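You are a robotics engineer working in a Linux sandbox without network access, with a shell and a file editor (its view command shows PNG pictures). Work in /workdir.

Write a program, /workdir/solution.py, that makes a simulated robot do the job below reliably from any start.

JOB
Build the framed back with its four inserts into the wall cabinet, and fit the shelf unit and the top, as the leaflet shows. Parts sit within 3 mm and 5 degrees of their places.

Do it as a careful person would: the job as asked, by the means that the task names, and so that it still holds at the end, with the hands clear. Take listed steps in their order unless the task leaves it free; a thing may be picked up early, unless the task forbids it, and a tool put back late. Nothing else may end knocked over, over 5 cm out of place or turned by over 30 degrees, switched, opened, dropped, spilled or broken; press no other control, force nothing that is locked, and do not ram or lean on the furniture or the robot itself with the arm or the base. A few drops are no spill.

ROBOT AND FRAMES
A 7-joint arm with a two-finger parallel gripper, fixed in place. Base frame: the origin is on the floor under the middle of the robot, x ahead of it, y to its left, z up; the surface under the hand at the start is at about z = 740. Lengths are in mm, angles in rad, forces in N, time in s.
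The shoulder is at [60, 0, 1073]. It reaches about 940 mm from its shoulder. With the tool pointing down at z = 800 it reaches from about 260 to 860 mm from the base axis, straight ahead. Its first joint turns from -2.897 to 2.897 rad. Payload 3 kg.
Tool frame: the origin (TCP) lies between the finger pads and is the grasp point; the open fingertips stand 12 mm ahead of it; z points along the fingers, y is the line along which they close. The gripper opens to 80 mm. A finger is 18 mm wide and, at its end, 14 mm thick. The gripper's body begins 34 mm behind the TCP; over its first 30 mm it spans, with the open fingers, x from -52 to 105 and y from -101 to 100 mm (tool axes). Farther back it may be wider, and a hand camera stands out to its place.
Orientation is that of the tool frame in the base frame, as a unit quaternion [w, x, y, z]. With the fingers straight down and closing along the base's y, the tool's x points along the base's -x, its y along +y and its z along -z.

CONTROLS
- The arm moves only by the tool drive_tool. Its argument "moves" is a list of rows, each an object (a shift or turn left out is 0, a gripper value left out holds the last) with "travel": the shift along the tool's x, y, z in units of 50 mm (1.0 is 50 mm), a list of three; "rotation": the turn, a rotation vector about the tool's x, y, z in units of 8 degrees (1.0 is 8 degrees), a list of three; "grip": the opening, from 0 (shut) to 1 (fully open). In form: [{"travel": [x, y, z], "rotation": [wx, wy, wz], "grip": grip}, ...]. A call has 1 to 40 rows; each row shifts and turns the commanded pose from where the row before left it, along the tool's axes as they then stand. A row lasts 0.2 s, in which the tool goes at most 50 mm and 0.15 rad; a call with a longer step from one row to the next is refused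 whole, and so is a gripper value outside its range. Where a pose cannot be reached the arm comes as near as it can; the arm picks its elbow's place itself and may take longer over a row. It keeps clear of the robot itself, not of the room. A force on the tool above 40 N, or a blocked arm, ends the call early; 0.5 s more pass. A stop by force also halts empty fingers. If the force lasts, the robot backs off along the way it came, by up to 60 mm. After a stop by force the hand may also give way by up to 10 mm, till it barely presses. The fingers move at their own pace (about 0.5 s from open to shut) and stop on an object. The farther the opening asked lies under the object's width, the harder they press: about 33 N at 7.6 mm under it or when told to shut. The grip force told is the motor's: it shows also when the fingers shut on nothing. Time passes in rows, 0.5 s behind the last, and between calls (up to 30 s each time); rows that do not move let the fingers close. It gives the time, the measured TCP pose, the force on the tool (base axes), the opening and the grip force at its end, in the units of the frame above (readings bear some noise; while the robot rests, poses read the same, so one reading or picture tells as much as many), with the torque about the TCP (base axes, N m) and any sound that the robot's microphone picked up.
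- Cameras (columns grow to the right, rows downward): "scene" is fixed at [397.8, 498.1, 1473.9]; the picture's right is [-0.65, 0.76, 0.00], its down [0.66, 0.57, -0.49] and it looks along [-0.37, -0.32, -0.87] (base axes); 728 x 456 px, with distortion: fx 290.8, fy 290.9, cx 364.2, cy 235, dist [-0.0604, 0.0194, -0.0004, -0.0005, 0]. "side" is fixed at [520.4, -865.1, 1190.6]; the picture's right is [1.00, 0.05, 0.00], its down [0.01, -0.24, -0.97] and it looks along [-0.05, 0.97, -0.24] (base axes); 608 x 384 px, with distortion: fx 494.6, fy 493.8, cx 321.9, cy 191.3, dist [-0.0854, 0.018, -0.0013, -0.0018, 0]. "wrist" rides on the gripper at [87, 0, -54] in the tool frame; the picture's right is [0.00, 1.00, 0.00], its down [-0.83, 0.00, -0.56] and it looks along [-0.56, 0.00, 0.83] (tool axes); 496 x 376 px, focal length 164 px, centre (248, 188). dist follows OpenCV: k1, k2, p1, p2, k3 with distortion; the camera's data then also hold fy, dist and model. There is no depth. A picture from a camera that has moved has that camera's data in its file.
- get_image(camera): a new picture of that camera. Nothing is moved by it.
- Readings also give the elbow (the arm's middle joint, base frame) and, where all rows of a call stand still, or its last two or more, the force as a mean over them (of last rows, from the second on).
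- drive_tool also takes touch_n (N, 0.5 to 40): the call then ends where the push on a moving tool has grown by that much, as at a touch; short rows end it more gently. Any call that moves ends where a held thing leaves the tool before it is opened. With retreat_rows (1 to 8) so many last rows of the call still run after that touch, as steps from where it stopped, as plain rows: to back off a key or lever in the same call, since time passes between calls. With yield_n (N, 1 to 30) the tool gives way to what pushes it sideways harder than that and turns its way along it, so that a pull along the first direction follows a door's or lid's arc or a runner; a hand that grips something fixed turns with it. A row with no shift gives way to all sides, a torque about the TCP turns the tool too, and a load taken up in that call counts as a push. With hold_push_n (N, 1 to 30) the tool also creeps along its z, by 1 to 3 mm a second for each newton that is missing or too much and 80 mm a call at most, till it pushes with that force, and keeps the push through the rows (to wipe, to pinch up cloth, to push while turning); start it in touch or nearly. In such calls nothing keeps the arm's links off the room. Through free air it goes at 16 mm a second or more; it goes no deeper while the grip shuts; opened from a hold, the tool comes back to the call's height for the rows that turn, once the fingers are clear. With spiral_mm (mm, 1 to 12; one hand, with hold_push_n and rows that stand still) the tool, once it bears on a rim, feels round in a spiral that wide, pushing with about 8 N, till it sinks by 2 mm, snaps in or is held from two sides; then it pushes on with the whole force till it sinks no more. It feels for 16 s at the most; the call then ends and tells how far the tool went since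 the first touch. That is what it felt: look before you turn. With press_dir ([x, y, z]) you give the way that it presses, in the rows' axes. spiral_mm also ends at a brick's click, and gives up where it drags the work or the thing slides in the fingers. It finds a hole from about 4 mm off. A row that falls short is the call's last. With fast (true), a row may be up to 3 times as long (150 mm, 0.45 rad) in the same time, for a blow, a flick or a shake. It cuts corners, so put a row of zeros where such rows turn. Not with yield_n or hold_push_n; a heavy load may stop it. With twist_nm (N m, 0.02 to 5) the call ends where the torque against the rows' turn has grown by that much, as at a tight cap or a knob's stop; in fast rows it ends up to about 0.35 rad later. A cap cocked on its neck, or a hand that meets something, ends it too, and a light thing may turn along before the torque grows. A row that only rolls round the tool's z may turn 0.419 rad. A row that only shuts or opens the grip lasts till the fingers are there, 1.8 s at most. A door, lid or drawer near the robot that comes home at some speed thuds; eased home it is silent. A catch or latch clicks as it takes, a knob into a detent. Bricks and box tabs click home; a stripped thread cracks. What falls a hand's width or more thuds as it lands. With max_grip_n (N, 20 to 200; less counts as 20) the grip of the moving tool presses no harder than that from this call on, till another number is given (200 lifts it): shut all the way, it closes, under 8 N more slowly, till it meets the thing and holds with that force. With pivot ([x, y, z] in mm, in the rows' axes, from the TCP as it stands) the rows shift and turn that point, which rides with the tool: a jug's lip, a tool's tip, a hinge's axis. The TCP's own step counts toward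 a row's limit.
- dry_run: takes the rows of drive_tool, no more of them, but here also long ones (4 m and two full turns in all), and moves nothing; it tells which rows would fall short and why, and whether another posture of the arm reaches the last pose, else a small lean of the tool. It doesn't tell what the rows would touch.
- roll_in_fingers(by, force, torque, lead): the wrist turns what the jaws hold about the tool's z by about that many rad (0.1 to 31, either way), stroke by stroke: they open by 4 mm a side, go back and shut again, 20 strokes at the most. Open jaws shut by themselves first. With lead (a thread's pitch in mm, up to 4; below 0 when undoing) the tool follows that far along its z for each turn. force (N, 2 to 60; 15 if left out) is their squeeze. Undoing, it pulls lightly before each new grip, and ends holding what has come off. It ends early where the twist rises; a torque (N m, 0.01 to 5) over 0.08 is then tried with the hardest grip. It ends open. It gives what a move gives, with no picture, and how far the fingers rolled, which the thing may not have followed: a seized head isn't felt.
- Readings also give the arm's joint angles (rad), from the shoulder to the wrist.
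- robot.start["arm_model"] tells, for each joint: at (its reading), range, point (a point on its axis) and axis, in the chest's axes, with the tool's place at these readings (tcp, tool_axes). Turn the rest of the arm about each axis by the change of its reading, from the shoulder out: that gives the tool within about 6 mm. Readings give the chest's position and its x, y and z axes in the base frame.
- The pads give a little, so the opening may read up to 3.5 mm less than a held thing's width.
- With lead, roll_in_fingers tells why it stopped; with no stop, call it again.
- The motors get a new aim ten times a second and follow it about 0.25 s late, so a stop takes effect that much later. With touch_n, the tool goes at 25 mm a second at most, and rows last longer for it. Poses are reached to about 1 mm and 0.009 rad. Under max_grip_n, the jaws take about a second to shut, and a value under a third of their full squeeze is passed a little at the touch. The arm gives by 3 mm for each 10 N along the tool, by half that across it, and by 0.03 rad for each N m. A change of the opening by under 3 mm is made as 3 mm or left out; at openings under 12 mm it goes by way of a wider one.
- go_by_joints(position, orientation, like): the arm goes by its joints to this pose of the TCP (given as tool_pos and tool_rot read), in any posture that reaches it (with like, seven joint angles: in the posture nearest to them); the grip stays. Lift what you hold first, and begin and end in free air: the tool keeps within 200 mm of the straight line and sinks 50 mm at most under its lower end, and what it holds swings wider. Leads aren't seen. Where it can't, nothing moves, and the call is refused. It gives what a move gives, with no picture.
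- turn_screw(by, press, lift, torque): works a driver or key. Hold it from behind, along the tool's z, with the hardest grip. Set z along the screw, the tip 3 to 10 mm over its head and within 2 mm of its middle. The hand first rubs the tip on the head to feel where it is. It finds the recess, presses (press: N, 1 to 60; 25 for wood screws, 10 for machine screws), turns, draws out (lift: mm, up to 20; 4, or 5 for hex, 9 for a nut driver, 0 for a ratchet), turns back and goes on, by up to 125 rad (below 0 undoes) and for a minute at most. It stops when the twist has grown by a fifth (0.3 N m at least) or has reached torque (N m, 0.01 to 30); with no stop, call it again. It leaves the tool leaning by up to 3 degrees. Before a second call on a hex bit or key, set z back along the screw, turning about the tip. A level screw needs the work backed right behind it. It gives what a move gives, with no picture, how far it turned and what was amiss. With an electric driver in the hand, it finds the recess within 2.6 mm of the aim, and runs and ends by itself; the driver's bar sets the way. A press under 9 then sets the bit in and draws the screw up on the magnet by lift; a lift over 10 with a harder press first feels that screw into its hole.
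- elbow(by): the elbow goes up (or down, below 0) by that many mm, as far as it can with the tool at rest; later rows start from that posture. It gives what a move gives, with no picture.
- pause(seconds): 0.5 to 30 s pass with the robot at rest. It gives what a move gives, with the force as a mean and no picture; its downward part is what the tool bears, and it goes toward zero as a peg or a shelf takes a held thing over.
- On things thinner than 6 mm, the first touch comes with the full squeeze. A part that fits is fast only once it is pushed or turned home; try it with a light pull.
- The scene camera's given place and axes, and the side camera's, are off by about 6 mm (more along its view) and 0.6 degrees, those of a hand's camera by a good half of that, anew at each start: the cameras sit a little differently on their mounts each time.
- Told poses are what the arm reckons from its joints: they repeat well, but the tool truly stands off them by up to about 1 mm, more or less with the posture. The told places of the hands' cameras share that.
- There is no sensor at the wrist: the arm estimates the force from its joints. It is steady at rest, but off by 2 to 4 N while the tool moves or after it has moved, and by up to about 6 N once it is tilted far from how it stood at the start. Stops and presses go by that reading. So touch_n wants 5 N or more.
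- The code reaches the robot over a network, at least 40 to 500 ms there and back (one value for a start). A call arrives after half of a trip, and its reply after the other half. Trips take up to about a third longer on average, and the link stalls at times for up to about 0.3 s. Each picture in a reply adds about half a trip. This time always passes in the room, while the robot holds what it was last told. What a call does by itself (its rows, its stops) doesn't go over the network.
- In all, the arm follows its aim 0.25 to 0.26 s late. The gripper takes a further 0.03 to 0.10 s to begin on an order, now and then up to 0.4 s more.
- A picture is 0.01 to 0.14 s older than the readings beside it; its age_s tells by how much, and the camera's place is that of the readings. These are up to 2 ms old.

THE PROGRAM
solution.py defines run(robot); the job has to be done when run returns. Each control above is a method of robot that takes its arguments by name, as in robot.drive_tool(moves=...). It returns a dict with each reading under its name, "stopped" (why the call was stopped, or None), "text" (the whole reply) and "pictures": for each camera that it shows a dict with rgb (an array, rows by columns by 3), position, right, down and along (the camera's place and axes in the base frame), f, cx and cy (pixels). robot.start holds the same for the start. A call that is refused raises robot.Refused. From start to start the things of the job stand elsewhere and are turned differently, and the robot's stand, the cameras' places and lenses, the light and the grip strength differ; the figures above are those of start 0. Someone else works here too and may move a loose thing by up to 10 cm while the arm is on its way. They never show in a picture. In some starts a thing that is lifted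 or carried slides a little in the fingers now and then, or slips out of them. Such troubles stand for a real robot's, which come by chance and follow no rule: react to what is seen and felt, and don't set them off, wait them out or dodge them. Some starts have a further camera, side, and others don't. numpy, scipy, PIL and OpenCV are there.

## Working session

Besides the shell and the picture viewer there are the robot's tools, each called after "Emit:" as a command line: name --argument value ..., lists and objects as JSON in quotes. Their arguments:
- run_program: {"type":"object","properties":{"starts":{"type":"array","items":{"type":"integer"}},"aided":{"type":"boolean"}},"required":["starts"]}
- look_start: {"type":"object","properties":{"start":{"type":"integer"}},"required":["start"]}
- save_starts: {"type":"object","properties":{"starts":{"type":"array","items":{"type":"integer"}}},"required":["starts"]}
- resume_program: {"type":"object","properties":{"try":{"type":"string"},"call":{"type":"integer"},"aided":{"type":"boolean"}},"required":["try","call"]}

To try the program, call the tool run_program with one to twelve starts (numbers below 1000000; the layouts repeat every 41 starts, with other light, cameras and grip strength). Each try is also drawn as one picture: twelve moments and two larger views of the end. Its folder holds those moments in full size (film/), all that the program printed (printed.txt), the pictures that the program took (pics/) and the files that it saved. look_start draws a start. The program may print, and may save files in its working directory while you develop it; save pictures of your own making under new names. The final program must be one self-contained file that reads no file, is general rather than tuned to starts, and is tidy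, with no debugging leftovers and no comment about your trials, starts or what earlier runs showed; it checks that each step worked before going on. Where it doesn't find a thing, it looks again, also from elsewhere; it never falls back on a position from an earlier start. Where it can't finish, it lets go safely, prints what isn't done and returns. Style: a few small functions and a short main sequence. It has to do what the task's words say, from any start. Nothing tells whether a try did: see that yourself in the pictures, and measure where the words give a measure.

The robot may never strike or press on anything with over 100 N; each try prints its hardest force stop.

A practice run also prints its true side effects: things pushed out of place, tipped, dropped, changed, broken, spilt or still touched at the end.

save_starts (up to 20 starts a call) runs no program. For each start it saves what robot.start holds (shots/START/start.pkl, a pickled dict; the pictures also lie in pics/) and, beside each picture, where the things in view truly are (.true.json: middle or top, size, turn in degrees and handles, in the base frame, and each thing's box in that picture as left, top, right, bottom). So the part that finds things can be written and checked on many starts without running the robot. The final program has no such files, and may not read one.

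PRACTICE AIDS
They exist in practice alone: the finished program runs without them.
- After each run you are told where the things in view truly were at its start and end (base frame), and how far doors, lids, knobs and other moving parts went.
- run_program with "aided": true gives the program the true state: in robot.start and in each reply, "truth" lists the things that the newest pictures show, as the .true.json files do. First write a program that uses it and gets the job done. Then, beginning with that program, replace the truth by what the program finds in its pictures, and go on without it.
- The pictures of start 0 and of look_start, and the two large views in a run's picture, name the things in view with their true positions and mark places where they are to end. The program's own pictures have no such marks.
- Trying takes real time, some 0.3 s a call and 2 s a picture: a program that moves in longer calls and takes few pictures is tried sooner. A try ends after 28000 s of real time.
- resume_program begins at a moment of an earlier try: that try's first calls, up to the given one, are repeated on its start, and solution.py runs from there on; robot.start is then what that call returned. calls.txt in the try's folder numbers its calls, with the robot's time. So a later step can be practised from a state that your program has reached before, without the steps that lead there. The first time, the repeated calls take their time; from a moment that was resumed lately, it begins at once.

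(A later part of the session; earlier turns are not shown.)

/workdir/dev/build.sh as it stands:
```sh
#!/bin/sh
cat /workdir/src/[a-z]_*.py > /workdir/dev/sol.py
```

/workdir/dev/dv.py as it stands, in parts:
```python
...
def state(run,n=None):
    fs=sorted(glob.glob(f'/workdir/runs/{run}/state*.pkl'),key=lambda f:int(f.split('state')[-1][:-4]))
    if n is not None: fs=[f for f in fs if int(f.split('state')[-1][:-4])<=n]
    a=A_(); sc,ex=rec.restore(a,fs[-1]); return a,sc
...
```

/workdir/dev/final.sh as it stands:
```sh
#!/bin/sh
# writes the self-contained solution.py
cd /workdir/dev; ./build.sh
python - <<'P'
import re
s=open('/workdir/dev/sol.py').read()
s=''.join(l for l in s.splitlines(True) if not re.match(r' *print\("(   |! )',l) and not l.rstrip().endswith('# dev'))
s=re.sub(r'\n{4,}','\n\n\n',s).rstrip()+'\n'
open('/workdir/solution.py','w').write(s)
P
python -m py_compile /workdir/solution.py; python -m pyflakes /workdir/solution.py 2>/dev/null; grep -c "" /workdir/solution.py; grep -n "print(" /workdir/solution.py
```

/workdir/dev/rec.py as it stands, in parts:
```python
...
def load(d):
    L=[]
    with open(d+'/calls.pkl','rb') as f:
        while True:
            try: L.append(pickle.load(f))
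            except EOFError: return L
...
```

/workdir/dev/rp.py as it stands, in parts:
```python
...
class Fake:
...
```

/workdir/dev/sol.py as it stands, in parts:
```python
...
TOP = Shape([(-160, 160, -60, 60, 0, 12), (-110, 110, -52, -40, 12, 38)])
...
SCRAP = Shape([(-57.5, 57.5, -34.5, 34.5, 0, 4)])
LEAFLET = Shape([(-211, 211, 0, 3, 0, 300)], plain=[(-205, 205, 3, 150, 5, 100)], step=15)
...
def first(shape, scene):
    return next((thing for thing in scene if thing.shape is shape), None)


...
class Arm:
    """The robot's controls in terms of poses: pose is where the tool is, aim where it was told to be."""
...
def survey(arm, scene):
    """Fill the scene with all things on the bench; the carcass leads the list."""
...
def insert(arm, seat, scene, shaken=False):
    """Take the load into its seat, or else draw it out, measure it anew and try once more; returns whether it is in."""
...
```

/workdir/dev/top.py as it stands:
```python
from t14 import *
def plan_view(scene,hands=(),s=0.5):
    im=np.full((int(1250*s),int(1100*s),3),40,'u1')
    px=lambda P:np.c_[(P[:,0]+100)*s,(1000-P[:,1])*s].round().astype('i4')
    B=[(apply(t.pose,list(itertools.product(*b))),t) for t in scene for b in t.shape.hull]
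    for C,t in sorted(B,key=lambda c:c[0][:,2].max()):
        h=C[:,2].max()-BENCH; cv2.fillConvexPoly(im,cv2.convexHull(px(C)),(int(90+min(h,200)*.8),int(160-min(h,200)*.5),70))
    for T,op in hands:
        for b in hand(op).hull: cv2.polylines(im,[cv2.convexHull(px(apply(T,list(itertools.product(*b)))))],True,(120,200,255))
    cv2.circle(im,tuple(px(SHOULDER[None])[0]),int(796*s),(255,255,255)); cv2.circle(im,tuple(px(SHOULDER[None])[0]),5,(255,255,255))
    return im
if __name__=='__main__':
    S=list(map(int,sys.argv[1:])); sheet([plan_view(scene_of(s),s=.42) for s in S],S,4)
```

```bash
cd /workdir && cat dev/dv.py dev/rp.py | head -120; ls runs | tail -15; cat dev/brief.sh; cat dev/wrapper.py
```

```text
import os; os.environ['OMP_NUM_THREADS']='1'; os.environ['OPENBLAS_NUM_THREADS']='1'
import sys; sys.path.insert(0,'/workdir/dev')
from sol import *
import sol, time, pickle, glob
from sheet import sheet, V
np.set_printoptions(suppress=True,precision=2,linewidth=170)
def pp(T): return np.r_[T[:3,3],Rotation.from_matrix(T[:3,:3]).as_euler('xyz',degrees=True)]
def draw(v,things,scene=None,z=2,box=None,col=(0,255,0)):
    im=cv2.resize(v.image.clip(0,255).astype('u1'),None,fx=z,fy=z,interpolation=cv2.INTER_CUBIC)
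    for t in things:
        if t.pose is None: continue
        u=Edges(v,t,things if scene is None else scene,np.eye(4)).pixels
        for p in u: cv2.circle(im,(int((p[0]+.5)*z*16-8),int((p[1]+.5)*z*16-8)),8,col,-1,cv2.LINE_AA,4)
    return im[:310*z] if box is None else im[box[1]*z:box[3]*z,box[0]*z:box[2]*z]

import rec
def views_of(d,mount=None,idx=False):
    L=rec.load(glob.glob('/workdir/runs/'+d)[0]); out={}; mount=MOUNT.copy() if mount is None else mount
    for n,(name,kw,r) in enumerate(L):
        if isinstance(r,str): continue
        if name=='get_image' and kw['camera']=='wrist': out[n]=View(r['pictures']['wrist'],last['tool_pos'],last['gripper_width'],mount)
        elif 'tool_pos' in r: last=r
    return out if idx else list(out.values())
def step_pics(run,step):
    """call numbers of the pictures in a step"""
    out=[];on=False
    for l in open(f'/workdir/runs/{run}/log.txt'):
        if l.startswith('STEP'): on=int(l.split()[1])==step
        if on and l.strip().endswith('picture'): out.append(int(l.split()[0][1:]))
    return out
class A_: 
    def __init__(s): s.mount=MOUNT.copy()
def state(run,n=None):
    fs=sorted(glob.glob(f'/workdir/runs/{run}/state*.pkl'),key=lambda f:int(f.split('state')[-1][:-4]))
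    if n is not None: fs=[f for f in fs if int(f.split('state')[-1][:-4])<=n]
    a=A_(); sc,ex=rec.restore(a,fs[-1]); return a,sc
def pics(run,step,which=None):
    a,sc=state(run); vs=views_of(run,a.mount,True); ids=step_pics(run,step)
    return [vs[i] for i in (ids if which is None else [ids[k] for k in which])]
"""Replay a run's recorded replies from a saved state up to a call number; returns arm, scene."""
from top import *
sol.shift=shift
class End(BaseException): pass
class Fake:
    class Refused(Exception): pass
    def __init__(s,run,n0,n1):
        s.L=rec.load('/workdir/runs/'+run); s.n=n0; s.n1=n1
        s.start=next(r for _,_,r in s.L[n0::-1] if not isinstance(r,str) and 'tool_pos' in r)
    def __getattr__(s,name):
        def call(**kw):
            if s.n>=s.n1 or s.n+1>=len(s.L): raise End
            s.n+=1; nm,_,r=s.L[s.n]
            if nm!=name: print('replay diverges at',s.n,nm,name); raise End
            if isinstance(r,str): raise s.Refused(r)
            return r
        return call
def replay(run,n1,drop=None,quiet=True):
    fs=sorted(int(f.split('state')[-1][:-4]) for f in glob.glob(f'/workdir/runs/{run}/state*.pkl'))
    n0=max(n for n in fs[:-1] if n<n1); r=Fake(run,n0,n1); arm=Arm(r); scene=rec.restore(arm,f'/workdir/runs/{run}/state{n0}.pkl')[0]
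    fetch0=sol.fetch; todo=[drop] if drop else []
    def clumsy(arm,shape,seats,scene):
        seat=fetch0(arm,shape,seats,scene)
        if todo:
            todo.pop(); load,arm.load=arm.load,None
            for _ in range(3+(drop=='swing')): arm.read(r.drive_tool())
            arm.aim=arm.pose; arm.load=load; raise Dropped()
        return seat
    sol.fetch=clumsy
    with contextlib.redirect_stdout(io.StringIO() if quiet else sys.stdout):
        try: build(arm,FRAME+FILLING,scene)
        except End: pass
        except Trouble as t: print('trouble',t,file=sys.stderr); arm.tb=t.__traceback__
    sol.fetch=fetch0
    return arm,scene
def frame_of(tb,name):
    while tb:
        if tb.tb_frame.f_code.co_name==name: f=tb.tb_frame.f_locals
        tb=tb.tb_next
    return f
def keep(arm,scene,name,**extra):
    class R: n=0
    cwd=os.getcwd(); os.chdir('/workdir/tmp'); rec.save(R,arm,scene,joints=arm.joints,pose=arm.pose,opening=arm.opening,**extra); os.rename('state0.pkl',name+'.pkl'); os.chdir(cwd)
def back(name):
    a=A_(); sc,ex=rec.restore(a,f'/workdir/tmp/{name}.pkl'); a.__dict__.update(ex); return a,sc
def gym_replay(run,step,n1=10**6,quiet=True):
    """Replay one practice drop of a gym run; returns arm, scene (arm.tb = traceback of a Trouble)."""
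    L=open(f'/workdir/runs/{run}/log.txt').read().split('\n'); i=next(i for i,l in enumerate(L) if l.startswith(f'STEP {step} '))
    n0=int(L[i-1].split()[-1]); name=L[i].split(None,2)[2]; kind=next((l.split()[-1] for l in L[i:] if 'practice drop' in l),None)
    r=Fake(run,n0,n1); arm=Arm(r); scene=rec.restore(arm,f'/workdir/runs/{run}/state{n0}.pkl')[0]; only=[]; f0,c0=sol.fetch,sol.choose_part
    def clumsy(arm,shape,seats,scene):
        seat=f0(arm,shape,seats,scene)
        if not only:
            only.append(arm.load); load,arm.load=arm.load,None
            for _ in range(3+(kind=='swing')): arm.read(r.drive_tool())
            arm.aim=arm.pose; arm.load=load; raise Dropped()
        if in_cabinet(seat): raise End
        return seat
    sol.fetch=clumsy; sol.choose_part=lambda sh,se,sc:(only[0],choose_hold(only[0],se,without(only[0],sc),15)) if only else c0(sh,se,sc)
    shape,places=next(s for s in FRAME+FILLING if NAMES[s[0]].startswith(name))
    with contextlib.redirect_stdout(io.StringIO() if quiet else sys.stdout):
        try: install(arm,shape,open_seats(shape,places,scene),scene)
        except End as t: arm.tb=t.__traceback__
        except Trouble as t: print('trouble',t,file=sys.stderr); arm.tb=t.__traceback__
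    sol.fetch,sol.choose_part=f0,c0; arm.part=only[0] if only else None
    return arm,scene
042_start421
042_start422
042_start424
043_start425
043_start426
043_start427
043_start428
043_start429
043_start430
043_start431
043_start432
043_start433
043_start434
043_start435
043_start436
#!/bin/sh
# one line per step
for r in "$@"; do echo "== $r"; awk '
/^STEP/ {if(l)print l; l=$2" "$3}
/^   hold/ {match($0,/[0-9.]+ \[/); l=l" c"substr($0,RSTART,RLENGTH-2)}
/^   shift/ {l=l" SHIFT "$2}
/RETRY/ {l=l" R"h}
/^   end/ {h=$NF}
/STOP/ {split($0,a,"["); split(a[3],b," "); if(b[3]+0>1.3) l=l" s"int(b[3])}
/^   slip/ {if($NF+0>=0.08) {x=$0; gsub(/ +/," ",x); l=l x}}
/^   travel/ {if($2<22) l=l" T"$2}
/^   seen/ {l=l" | "$2}
/^!|^Not done|Traceback|REFUSED/ {x=$0; gsub(/  +/," ",x); l=l" "x}
END {print l}' /workdir/runs/$r/log.txt; done
import sys; sys.path.insert(0,'/workdir/dev')
import rec, sol, numpy as np, os
RESUME=None      # state file
STOP=99          # number of parts after which to end
DROPS=lambda start: {}   # step -> 'low' or 'swing': practice drops
GYM=None         # start -> [(part name, kind)]: drop and recover parts without building
class Stop(Exception): pass
def mix(start,n=3):
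    d=np.random.default_rng(start+7); return {int(k):'low' if d.random()<.55 else 'route' for k in d.choice(13,n,replace=False)}
def main(robot):
    install,survey,fetch,state=sol.install,sol.survey,sol.fetch,[]
    start=int(os.getcwd().split('start')[-1]); drops=DROPS(start); dice=np.random.default_rng(start)
    def logged(arm,shape,seats,scene):
        n=len(sol.riders(scene[0],scene))
        rec.save(robot,arm,scene)
        if n>=(STOP(start) if callable(STOP) else STOP): raise Stop
        print('STEP',n,sol.NAMES[shape]); install(arm,shape,seats,scene)
    def begin(arm,scene):
        state[:]=arm,scene
        if RESUME: scene[:]=rec.restore(arm,RESUME)[0]; arm.aim=arm.pose
        else: survey(arm,scene)
    def clumsy(arm,shape,seats,scene):
        seat=fetch(arm,shape,seats,scene); kind=drops.pop(len(sol.riders(scene[0],scene)),None)
        if GYM:
            if not only: only.append(arm.load)
            elif sol.in_cabinet(seat): sol.put_back(arm,scene); raise Stop
        if kind=='route':
            def let_go():
                del arm.swing,arm.look; print('! practice drop route')
                load,arm.load=arm.load,None; arm.grip(min(80,arm.opening+25)); arm.grip(0); arm.load=load; raise sol.Dropped()
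            def swing(q):
                if dice.random()<0.55:
                    sol.Arm.swing(arm,arm.joints+(q-arm.joints)*dice.uniform(0.15,1)); let_go()
                sol.Arm.swing(arm,q)
            arm.swing,arm.look=swing,let_go
        elif kind:
            print('! practice drop',kind)
            if kind=='low': arm.slide(sol.pose(*arm.aim[:3,0]*dice.uniform(-14,14))@sol.raised(arm.aim,dice.uniform(-30,0))@sol.pose(rx=dice.uniform(-2,2)),step=10)
            elif kind=='lay':
                S=[s for s in sol.itertools.islice(sol.spots(arm.home,np.eye(4),scene),400) if min(sol.gap(s,t,60) for t in scene)>45]; dice.shuffle(S)
                for s in S:
                    tool=sol.raised(s.pose,10)@sol.pose(rx=dice.choice([-14,14]))@sol.inv(arm.load.place); q=sol.reach(tool,100,45,scene,6)[1]
                    if q is not None: sol.travel(arm,q,scene); arm.slide(tool,step=20); break
                load,arm.load=arm.load,None; arm.grip(45); arm.slide(sol.raised(arm.aim,80)); arm.grip(0); arm.load=load; raise sol.Dropped()
            else:
                way=(seat.middle-arm.load.middle)*dice.uniform(0.1,0.45); arm.slide(sol.raised(arm.aim,130),step=30)
                arm.slide(sol.pose(way[0],way[1])@sol.raised(arm.aim,0)@sol.pose(rx=dice.uniform(-6,6)),step=30)
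            load,arm.load=arm.load,None; arm.grip(40); arm.grip(0); arm.load=load; raise sol.Dropped()
        return seat
    only=[]; choose=sol.choose_part; build=sol.build
    def chosen(shape,seats,scene):
        if not only: return choose(shape,seats,scene)
        p=only[0]; return p,sol.choose_hold(p,seats,sol.without(p,scene),15)
    def gym(arm,steps,scene):
        for n,(name,kind) in enumerate(GYM(start)):
            shape,places=next(s for s in sol.FRAME+sol.FILLING if sol.NAMES[s[0]].startswith(name)); only.clear(); drops[0]=kind
            rec.save(robot,arm,scene); print('STEP',n,name)
            try: install(arm,shape,sol.open_seats(shape,places,scene),scene)
            except Stop: print('! OK',name)
            except sol.Trouble as t:
                print('! FAIL',name,t); rec.save(robot,arm,scene)
                if arm.load: sol.release(arm,sol.Thing(arm.load.shape,arm.load.pose),scene)
        raise Stop
    if GYM: sol.choose_part,sol.build=chosen,gym
    sol.install,sol.survey,sol.fetch=logged,begin,clumsy
    try: sol.run(robot); rec.save(robot,*state); print('! end')
    except Stop: print('! stopped')
    finally: sol.install,sol.survey,sol.fetch,sol.choose_part,sol.build=install,survey,fetch,choose,build
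def run(robot): rec.wrap(main,robot)
```

```bash
cd /workdir && cat src/b_vision.py
```

```text
# ---------------------------------------------------------------- vision

MOUNT = pose(86.6, 0, -54) @ pose(ry=-34.21) @ pose(rz=90)
FREE_ROWS = 298                     # the gripper's body hides the rows below
RESTING = (3, 3, 0.7, 0.15, 0.15, 1.5)      # how far off a guess may be, for a thing that stands on the bench
TUMBLED = (4, 4, 4, 6, 6, 3), (2, 2, 2, 3, 3, 1)      # and, in two rounds, for one that lies anyhow


class View:
    """A wrist picture, with the tool's pose and the camera's mount on it."""

    def __init__(self, picture, position, opening, mount):
        self.image = picture["rgb"].astype("f4")
        red, green = np.log(self.image[..., 0] + 25), np.log(self.image[..., 1] + 25)
        self.lightness, self.redness = (red + green) / 2, 2.5 * (red - green)
        self.f, self.centre = picture["f"], np.array([picture["cx"], picture["cy"]]) - 0.5
        axes = Rotation.from_matrix(np.transpose([picture[k] for k in ("right", "down", "along")])).as_matrix()
        self.tool = pose(*position)
        self.tool[:3, :3] = axes @ MOUNT[:3, :3].T
        self.mount = mount
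        self.free = np.zeros(self.lightness.shape, bool)
        self.free[5:FREE_ROWS, 5:-5] = True
        self.free &= ~self.cover([Thing(fingers(round(opening)), self.tool)], 3)

    def cover(self, things, margin=0):
        """The pixels in which the view shows any of some things, and those within a margin of them."""
        mask = np.zeros(self.lightness.shape, "u1")
        for thing in things:
            for box in thing.shape.hull:
                points = apply(inv(self.camera) @ thing.pose, list(itertools.product(*np.linspace(*box.T, 4).T)))
                if len(points := points[points[:, 2] > 10]):
                    cv2.fillConvexPoly(mask, cv2.convexHull(self.pixels(points).round().astype("i4")), 1)
        return cv2.dilate(mask, np.ones((2 * margin + 1,) * 2, "u1")) > 0

    @property
    def camera(self):
        return self.tool @ self.mount

    def pixels(self, points):
        return (self.centre + self.f * points[..., :2] / np.maximum(points[..., 2:], 1)).astype("f4")

    def frames(self, points):
        """Whether points, given in the camera's frame, fall within the picture and clear of the fingers."""
        u = self.pixels(points).clip(0, np.array(self.free.shape[::-1]) - 1).astype(int)
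        return (points[..., 2] > 15) & self.free[u[..., 1], u[..., 0]]

    def brightness(self, grid, red=False):
        """Log brightness, or redness, at a grid of points, and a weight that tells how well each is seen."""
        points = apply(inv(self.camera), grid)
        level = cv2.remap(self.redness if red else self.lightness, self.pixels(points), None, cv2.INTER_LINEAR)
        return level, self.frames(points) * 300 / (norm(points, axis=2) + 100)

    def unhidden(self, points, things):
        """Whether no thing stands between the camera and each point."""
        free = np.ones(len(points), bool)
        for thing in things:
            back = inv(thing.pose)
            eye = apply(back, self.camera[:3, 3])
            times = (thing.shape.boxes - eye[:, None]) / (apply(back, points[free]) - eye + 1e-9)[:, None, :, None]
            enter, leave = times.min(3).max(2), times.max(3).min(2)
            free[free] = ~((enter < leave) & (enter < 1) & (leave > 0)).any(1)
        return free


class Edges:
    """The samples of a thing's edges that a view shows, and how they move in it as the thing moves in a frame."""

    def __init__(self, view, thing, scene, frame):
        shape, to_camera = thing.shape, inv(view.camera) @ thing.pose
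        points = apply(to_camera, shape.points)
        stride = 1 + int(np.median(norm(points, axis=1)) / 170)
        i = np.flatnonzero(view.frames(points))[::stride]
        screens = [thing] + without(thing, scene)
        i = i[view.unhidden(apply(thing.pose, shape.points[i] + 0.03 * shape.outward[i]), screens)]
        self.view, self.edge, self.pixels, points = view, shape.edge[i], view.pixels(points[i]), points[i]
        along = view.pixels(points + to_camera[:3, :3].T[shape.axis[i]]) - self.pixels
        length = norm(along, axis=1) + 1e-9
        self.normal = along[:, ::-1] * (1, -1) / length[:, None]
        self.worth = np.minimum(length * stride / 1.5, 1)
        a, b = cKDTree(self.pixels).query_pairs(3, output_type="ndarray").T
        crowded = abs(((self.pixels[a] - self.pixels[b]) * self.normal[a]).sum(1)) > 0.25
        self.worth[np.r_[a[crowded], b[crowded]]] *= 0.15
        depth, to_frame = points[:, 2:], inv(frame) @ view.camera
        slope = view.f / depth * np.c_[self.normal, -(self.normal * points[:, :2] / depth).sum(1)]
        outward = shape.outward[i] @ thing.pose[:3, :3].T
        self.darker = np.sign((slope @ view.camera[:2, :3].T * outward[:, :2]).sum(1)) * (abs(outward[:, 2]) > 0.5)
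        slope = slope @ to_frame[:3, :3].T
        self.jacobian = np.c_[slope, np.radians(np.cross(apply(to_frame, points), slope))]

    def steps(self, reach):
        """Size and contrast of the picture's steps along each normal, every half pixel up to reach + 0.5.

        A level face is brighter than what lies beside it, so a step the other way counts for less.
        """
        across, profile = np.arange(-reach - 1, reach + 1.1, 0.5)[:, None] * self.normal[:, None], 0
        for side in (-1.2, 0, 1.2):
            at = ((self.pixels + side * self.normal[:, ::-1] * (1, -1))[:, None] + across).astype("f4")
            profile = profile + cv2.remap(self.view.image, at[..., 0], at[..., 1], cv2.INTER_CUBIC) / 3
        change = profile[:, 2:] - profile[:, :-2]
        size = norm(change, axis=2)
        wrong_way = change.sum(2) * self.darker[:, None] > 0
        return size, size / (norm(profile[:, 1:-1], axis=2) + 50) * np.where(wrong_way, 0.35, 1)

    def errors(self, tolerance=0.4, reach=2):
        """How far along each normal the nearest clear step lies, its weight, and how far it confirms the sample."""
        size, contrast = self.steps(reach)
        at = np.arange(-reach, reach + 0.1, 0.5)
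        contrast = contrast[:, 1:-1] * (size[:, 1:-1] >= size[:, :-2]) * (size[:, 1:-1] > size[:, 2:])
        row, k = np.arange(len(size)), (contrast * np.exp(-2 * (at / reach) ** 2)).argmax(1)
        before, peak, after = size[row, k], size[row, k + 1], size[row, k + 2]
        error = at[k] + (0.25 * (before - after) / np.minimum(before - 2 * peak + after, -1e-6)).clip(-0.5, 0.5)
        distinct = (contrast[row, k] / 0.08 - 0.25).clip(0, 1)
        variance = 0.25 ** 2 + 0.1 ** 2 * np.bincount(self.edge, self.worth * distinct)[self.edge]
        weight = self.worth * distinct ** 2 / variance / (1 + (error / tolerance) ** 2) ** 2
        return error, weight, self.worth * distinct / (1 + (error / 0.7) ** 4)


def in_sight(thing, views, scene):
    """Whether some views should show a good part of a thing's edges."""
    return sum(Edges(view, thing, scene, np.eye(4)).worth.sum() for view in views) > 60


def vote(sets, sigma):
    """The shift, of about sigma at most, that lays the most edge samples on steps in the pictures."""
    jacobian, worth = np.concatenate([e.jacobian for e in sets]), np.concatenate([e.worth for e in sets])
    reach = int(min(24, 2.5 * norm(jacobian * sigma, axis=1).max())) + 1
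    table = np.concatenate([e.steps(reach)[1] for e in sets])
    table = worth[:, None] * table / (table + 0.15)
    table[:, (0, -1)] = 0
    rows, dice = np.arange(len(table))[::1 + len(table) // 500], np.random.default_rng(0)
    best = np.zeros((1, 6))
    for spread, count in ((1, 3000), (0.3, 30), (0.1, 30), (0.04, 20)):
        tries = np.r_[best, np.repeat(best, count, 0) + spread * dice.normal(size=(len(best) * count, 6))]
        cells = (2 * (tries * sigma) @ jacobian[rows].T + 2 * reach + 1.5).astype(int).clip(0, table.shape[1] - 1)
        merit = table[rows, cells].sum(1) * (1 - 0.004 * np.square(tries).sum(1))
        best = tries[np.argsort(-merit)[:30]]
    return best[0] * sigma


def fit(thing, views, scene, sigma=RESTING, frame=None, carried=()):
    """Move a thing's model onto its edges in the views; sigma tells how far off it may be along the frame's axes.

    The edges of things that it carries may help. Returns the share of the visible edges that the pictures confirm.
    """
    start, shift, score, prior = thing.pose, np.zeros(6), 0, np.diag(1 / np.square(sigma))
    frame = pose(*thing.middle) if frame is None else frame
    for turn in range(5):
        sets = [e for view in views for t in (thing, *carried) if len((e := Edges(view, t, scene, frame)).edge)]
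        if not sets:
            return 0
        if turn == 0:
            shift = vote(sets, np.array(sigma))
        else:
            jacobian = np.concatenate([e.jacobian for e in sets])
            error, weight, confirmed = np.hstack([e.errors(1.6 / turn) for e in sets])
            shift += np.linalg.solve(prior + jacobian.T * weight @ jacobian, jacobian.T @ (weight * error) - prior @ shift)
            score = confirmed.sum() / (3 + sum(e.worth.sum() for e in sets))
        thing.pose = frame @ pose(*shift) @ inv(frame) @ start
    return score


def slid(part, views):
    """The shift along its length that puts a long part's ends where some views show them; its long edges fit anywhere."""
    shape, axis = part.shape, part.shape.long
    along, shifts = shape.points[:, axis] - shape.middle[axis], np.arange(-110, 111)
    ends, evidence = np.flatnonzero((shape.axis != axis) & (abs(along) > abs(along).max() - 12)), np.zeros(len(shifts))
    for view in views:
        i = ends[view.unhidden(apply(part.pose, shape.points[ends] + 0.03 * shape.outward[ends]), [part])]
        if len(i):
            grids = [shape.points[i] + np.eye(3)[axis] * (shifts[:, None] + side * np.sign(along[i]))[..., None] for side in (-1, 1)]
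            (inner, seen), (outer, also_seen) = (view.brightness(apply(part.pose, grid)) for grid in grids)
            step = (inner - outer) * (seen * also_seen > 0)
            evidence += (np.maximum(step, -0.35 * step) / (abs(step) + 0.15)).sum(1)
    print("   slid", shifts[evidence.argmax()], "%.1f %.1f" % (evidence.max(), evidence[abs(shifts) < 3].max()))
    return np.eye(3)[axis] * shifts[evidence.argmax()] * (evidence.max() > 1.3 * evidence[abs(shifts) < 3].max() + 3)


def slipped(load, views, scene, slide, pivot, proof):
    """Place in the hand of a flat part that may have slid down or pivoted, by at most so much.

    It is seen edge-on, so only its cross edges tell. The upper ones, which no background can mimic, must give some proof.
    """
    shape, view, pads = load.shape, views[-1], pose(*inv(load.place)[:3, 3])
    i = (shape.axis == 1) & (abs(shape.points[:, 1]) < 5.2) & (shape.points[:, 0] * load.place[0, 0] > -20)
    i[i] = view.unhidden(apply(load.pose, shape.points[i] + 0.03 * shape.outward[i]), [load])
    upper = shape.points[i, 2] > shape.middle[2]
    if upper.all() or not upper.any():
        return load.place
    slips = np.array(list(itertools.product(np.arange(-slide, 0.8, 0.25), np.linspace(-pivot, pivot, min(10 * pivot, 120) + 1))))
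    places = load.place @ pads @ np.array([pose(z=z, ry=turn) for z, turn in slips]) @ inv(pads)
    points = shape.points[i] @ places[:, :3, :3].transpose(0, 2, 1) + places[:, None, :3, 3]
    u, evidence = view.pixels(apply(inv(view.mount), points)), 1
    for image in (cv2.blur(np.log(v.image + 20), (3, 1)) for v in views):
        fine = cv2.filter2D(image, -1, np.array([-1, -1, -1, 5, 6, 0, -6, -5, 1, 1, 1])[:, None] / 12)
        step = norm(cv2.remap(fine, u, None, cv2.INTER_CUBIC), axis=2)
        evidence = np.minimum(evidence, step / (step + 0.15))
    batches = np.array_split(apply(view.tool, points).reshape(-1, 3) - (0, 0, 4), 40)
    clear = np.concatenate([view.unhidden(batch, scene) for batch in batches]).reshape(points.shape[:2])
    evidence = np.where(clear & (u[..., 1] < FREE_ROWS + 8), evidence, 0.25)
    top, bottom = evidence[:, upper].mean(1), evidence[:, ~upper].mean(1)
    merit = top + bottom / 2 - abs(slips) @ (0.003, 0.008)
    best, still = merit.argmax(), (abs(slips) <= (0.5, 0.3)).all(1)
    gain = top[best] - top[still].max()
    print("   slip", slips[best], "%.2f %.2f %+.2f" % (top[best], bottom[best], gain))
    return places[best] if gain > proof else load.place


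def brightness_slopes(views, corner, size, cell, height, red):
    """Which way it grows brighter on a level plane: as the views agree, and by the darkest that any of them shows."""
    def slope(level, scale):
        level = cv2.GaussianBlur(level, (0, 0), 0.7)
        both = np.array([cv2.Sobel(level, -1, 1, 0), cv2.Sobel(level, -1, 0, 1)])
        return both / (norm(both, axis=0) + scale)

    x, y = np.meshgrid(np.arange(size) * cell, np.arange(size) * cell)
    grid = np.dstack([x + corner[0], y + corner[1], np.full(x.shape, height)])
    total, count, darkest = 0, 0.3, np.float32(6)
    for view in views:
        level, weight = view.brightness(grid, red)
        total, count = total + weight * slope(level, 0.3), count + weight
        darkest = np.where(weight > 0, np.minimum(darkest, level), darkest)
    return (total / count + slope(darkest, 1) * (count > 0.9)) / 2


def outline(shape, rest):
    """Points on the rims of the faces that look up as the shape lies, and their directions into these faces."""
    faces = shape.outward[:, :, None] * rest[:3, :3].T
    upper = faces[np.arange(len(faces)), faces[:, :, 2].argmax(1)]
    sideways = faces.sum(1) - upper
    beside = shape.points + 0.1 * sideways @ rest[:3, :3]
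    above = shape.points[:, None] + np.outer(np.arange(2, 80, 4), rest[2, :3])
    keep = np.flatnonzero((upper[:, 2] > 0.4) & (distance(beside, shape.hull) > 0.05)
                          & (distance(above, shape.hull).min(1) > 0))
    edges = [keep[shape.edge[keep] == edge] for edge in np.unique(shape.edge[keep])]
    keep = np.concatenate([e[np.linspace(0, len(e) - 1, int(1.5 * len(e) ** 0.5) + 1).astype(int)] for e in edges])
    return apply(rest, shape.points[keep]), -sideways[keep, :2] / norm(sideways[keep, :2], axis=1, keepdims=True)


def candidates(shape, rest, views, centre, radius):
    """Likely poses of a shape that lies as in rest, but shifted and turned: where its outline fits the views."""
    rest = pose(*-apply(rest, shape.middle)[:2]) @ rest
    points, inward = outline(shape, rest)
    cell = 5.0 if shape.radius > 220 else 3.0
    margin, size = int(shape.radius / cell) + 2, int(2 * radius / cell) + 1
    corner = np.asarray(centre[:2]) - radius
    heights, level = np.unique(2 * (points[:, 2] / 2).round(), return_inverse=True)
    slopes = [brightness_slopes(views, corner - margin * cell, size + 2 * margin, cell, h, shape in CHERRY) for h in heights]
    best, best_yaw = np.zeros((2, size, size), "i2")
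    for yaw in range(0, 360, 2):
        turn = pose(rz=yaw)[:2, :2].T
        spots = (points[:, :2] @ turn / cell).round().astype(int) + margin
        maps, total = {}, np.zeros_like(best)
        for (x, y), k, way in zip(spots, level, inward @ turn):
            key = (k, *way.round(2))
            if key not in maps:
                maps[key] = (100 * np.tensordot(way, slopes[k], 1)).astype("i2")
            total += maps[key][y:y + size, x:x + size]
        best_yaw[total > best] = yaw
        best = np.maximum(best, total)
    for _ in range(7):
        _, peak, _, (x, y) = cv2.minMaxLoc(best)
        place = pose(*corner + cell * np.array([x, y]), rz=best_yaw[y, x])
        footprint = cv2.convexHull(((apply(place, points)[:, :2] - corner) / cell).round().astype("i4"))
        cv2.polylines(cv2.fillConvexPoly(best, footprint, 0), [footprint], True, 0, 3)
        yield peak / 100 / len(points), place @ rest


def traces(view, shape, scene):
    """For each pixel: 1 where it has a shape's colour, 0 where something else explains that, and down to -1 where it has not."""
    bench = view.cover([Thing(BENCH_TOP, first(FURNITURE, scene).pose)])
    level, middle, spread = (view.redness, 0.58, 0.12) if shape in CHERRY else (view.redness + view.lightness, 0.5, 0.25)
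    colour = ((level - np.median(level[bench & view.free & ~view.cover(scene, 3)]) - middle) / spread).clip(-1, 1)
    alike = [thing for thing in scene if shape not in CHERRY or thing.shape in (*CHERRY, FURNITURE, LEAFLET)]
    weight = np.where(colour > 0, bench & ~view.cover(alike, 2), np.where(view.cover(scene), 0.3, 1))
    return (colour * weight * view.free).astype("f4")


class Silhouettes:
    """How well the silhouette of a shape covers its traces in some views, whichever way it lies."""

    def __init__(self, shape, views, scene):
        self.shape, self.dice = shape, np.random.default_rng(0)
        self.tables = [(view, traces(view, shape, scene)) for view in views]
        points = self.dice.uniform(shape.low - 0.5, shape.high + 0.5, (40000, 3))
        points = points[abs(distance(points, shape.hull)) < 0.5][:300]
        self.normals = 100 * (distance(points[:, None] + 0.01 * np.eye(3), shape.hull) - distance(points, shape.hull)[:, None])
        self.points = points - shape.middle

    def overlap(self, middles, turns, unknown=0):
        """The traces that the shape covers in each of many poses, and the whole area that it covers."""
        covered = area = 0
        for view, table in self.tables:
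            at, axes = apply(inv(view.camera), middles), view.camera[:3, :3].T @ turns
            facing = (-(at / norm(at, axis=1, keepdims=True))[:, None] @ axes)[:, 0] @ self.normals.T
            found = cv2.remap(table, view.pixels(self.points @ axes.transpose(0, 2, 1) + at[:, None]), None, cv2.INTER_LINEAR)
            covered += (np.where(found, found, unknown) * facing.clip(0)).sum(1)
            area += facing.clip(0).sum(1)
        return covered, area

    def likeness(self, place):
        return 0.1 + 0.7 * np.divide(*self.overlap(apply(place, [self.shape.middle]), place[None, :3, :3], 0.3))[0]

    def search(self, centre, radius):
        """The poses near a point that cover the most, found by climbing from many random ones."""
        middles = self.dice.uniform((-radius, -radius, 0), (radius, radius, 90), (200, 300, 3)) + (*centre[:2], BENCH)
        hits = sum(cv2.remap(table, view.pixels(apply(inv(view.camera), middles)), None, 0) for view, table in self.tables)
        middles = middles.reshape(-1, 3)[np.argsort(-hits.ravel())[:2000], None]
        turns = Rotation.random(2000, self.dice).as_matrix()[:, None]
        arms = np.sqrt(np.square(self.points).sum(1).mean() - np.square(self.points).mean(0))
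        for count, step in zip(np.geomspace(200, 10, 24).astype(int), np.geomspace(9, 0.7, 24)):
            middles[..., 2] = np.maximum(middles[..., 2], BENCH - (turns[:, :, 2] @ self.points.T).min(2))
            merit = self.overlap(middles.reshape(-1, 3), turns.reshape(-1, 3, 3))[0].reshape(len(middles), -1)
            chains = np.argsort(-merit.max(1))[:count]
            middles, turns = middles[chains, merit[chains].argmax(1), None], turns[chains, merit[chains].argmax(1), None]
            moves = step * self.dice.normal(size=(count, 14, 6)) * self.dice.uniform(size=(count, 14, 1)) * (np.arange(14) > 0)[:, None]
            middles = middles + moves[..., :3]
            turns = turns @ Rotation.from_rotvec(moves[..., 3:].reshape(-1, 3) / arms).as_matrix().reshape(count, 14, 3, 3)
        return [pose(*middle, *Rotation.from_matrix(turn).as_rotvec(degrees=True)) @ pose(*-self.shape.middle)
                for middle, turn in zip(middles[:, 0], turns[:, 0])]
```

```bash
cd /workdir && dev/build.sh && cat > tmp/t110.py <<'E'
import sys; sys.path.insert(0,'/workdir/dev')
from rp import *
for run in sys.argv[1:]:
    L=rec.load('/workdir/runs/'+run)
    r=Fake(run,0,10**6); arm=Arm(r); scene=[]
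    t=time.time()
    with contextlib.redirect_stdout(io.StringIO()) as o:
        try: survey(arm,scene)
        except End: print('END',file=sys.stderr)
        except Trouble as e: print('trouble',e,file=sys.stderr)
    a,old=state(run,10**6); fs=sorted(int(f.split('state')[-1][:-4]) for f in glob.glob(f'/workdir/runs/{run}/state*.pkl')); a,old=state(run,fs[0])
    print(run,round(time.time()-t),len(scene),len(old),[(t.name,round(float(norm(t.middle-first(t.shape,old).middle)),1)) for t in scene if t.shape in (LEAFLET,SCRAP,TOP) and first(t.shape,old)], [l for l in o.getvalue().split('\n') if 'leaflet' in l][:2])
E
(python3 tmp/t110.py 043_start426 043_start434 043_start427 > tmp/o1.txt 2>&1 &  python3 tmp/t110.py 043_start435 043_start433 043_start436 > tmp/o2.txt 2>&1; wait); cat tmp/o1.txt tmp/o2.txt
```

```text
043_start426 23 19 19 [('leaflet', 0.0), ('top', 0.0), ('split insert', 0.0)] ['    leaflet 0 0.27 1.02 [302. 911. 870.] [-0.   -0.5   0.87]', '    leaflet 0 0.17 0.54 [-35. 445. 872.] [-0.   -0.46  0.89]']
043_start434 21 19 19 [('leaflet', 0.0), ('top', 0.0), ('split insert', 0.0)] ['    leaflet 0 0.26 1.02 [275. 965. 871.] [ 0.   -0.51  0.86]', '    leaflet 0 0.16 0.57 [313. 161. 870.] [-0.02 -0.49  0.87]']
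043_start427 19 19 19 [('leaflet', 0.0), ('top', 0.0), ('split insert', 0.0)] ['    leaflet 0 0.3 1.14 [415. 788. 872.] [ 0.01 -0.51  0.86]']
043_start435 20 18 18 [('leaflet', 0.0), ('top', 0.0)] ['    leaflet 0 0.28 1.17 [377. 785. 873.] [-0.   -0.5   0.87]']
043_start433 19 19 19 [('leaflet', 0.0), ('top', 0.0), ('split insert', 0.0)] ['    leaflet 0 0.29 1.14 [380. 834. 873.] [ 0.   -0.5   0.87]']
043_start436 19 19 19 [('leaflet', 0.0), ('top', 0.0), ('split insert', 0.0)] ['    leaflet 0 0.29 1.14 [472. 822. 870.] [ 0.   -0.5   0.87]']
```

```bash
cd /workdir && dev/final.sh && cp -r src bak/src_run044 && cp solution.py bak/final_run044.py && grep -n "open(\|import " solution.py
```

```text
1722
1711:    print(f"Not done, as {trouble}. Still to fit: {', '.join(left) or 'nothing'}.")
6:import collections
7:import contextlib
8:import functools
9:import itertools
11:import cv2
12:import numpy as np
13:from numpy.linalg import inv, norm
14:from scipy.optimize import least_squares
15:from scipy.spatial import cKDTree
16:from scipy.spatial.transform import Rotation
1148:def in_the_open(arm, joints, height, scene):
1161:        start, end = (in_the_open(arm, joints, low, scene) for joints in (arm.joints, goal))
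```

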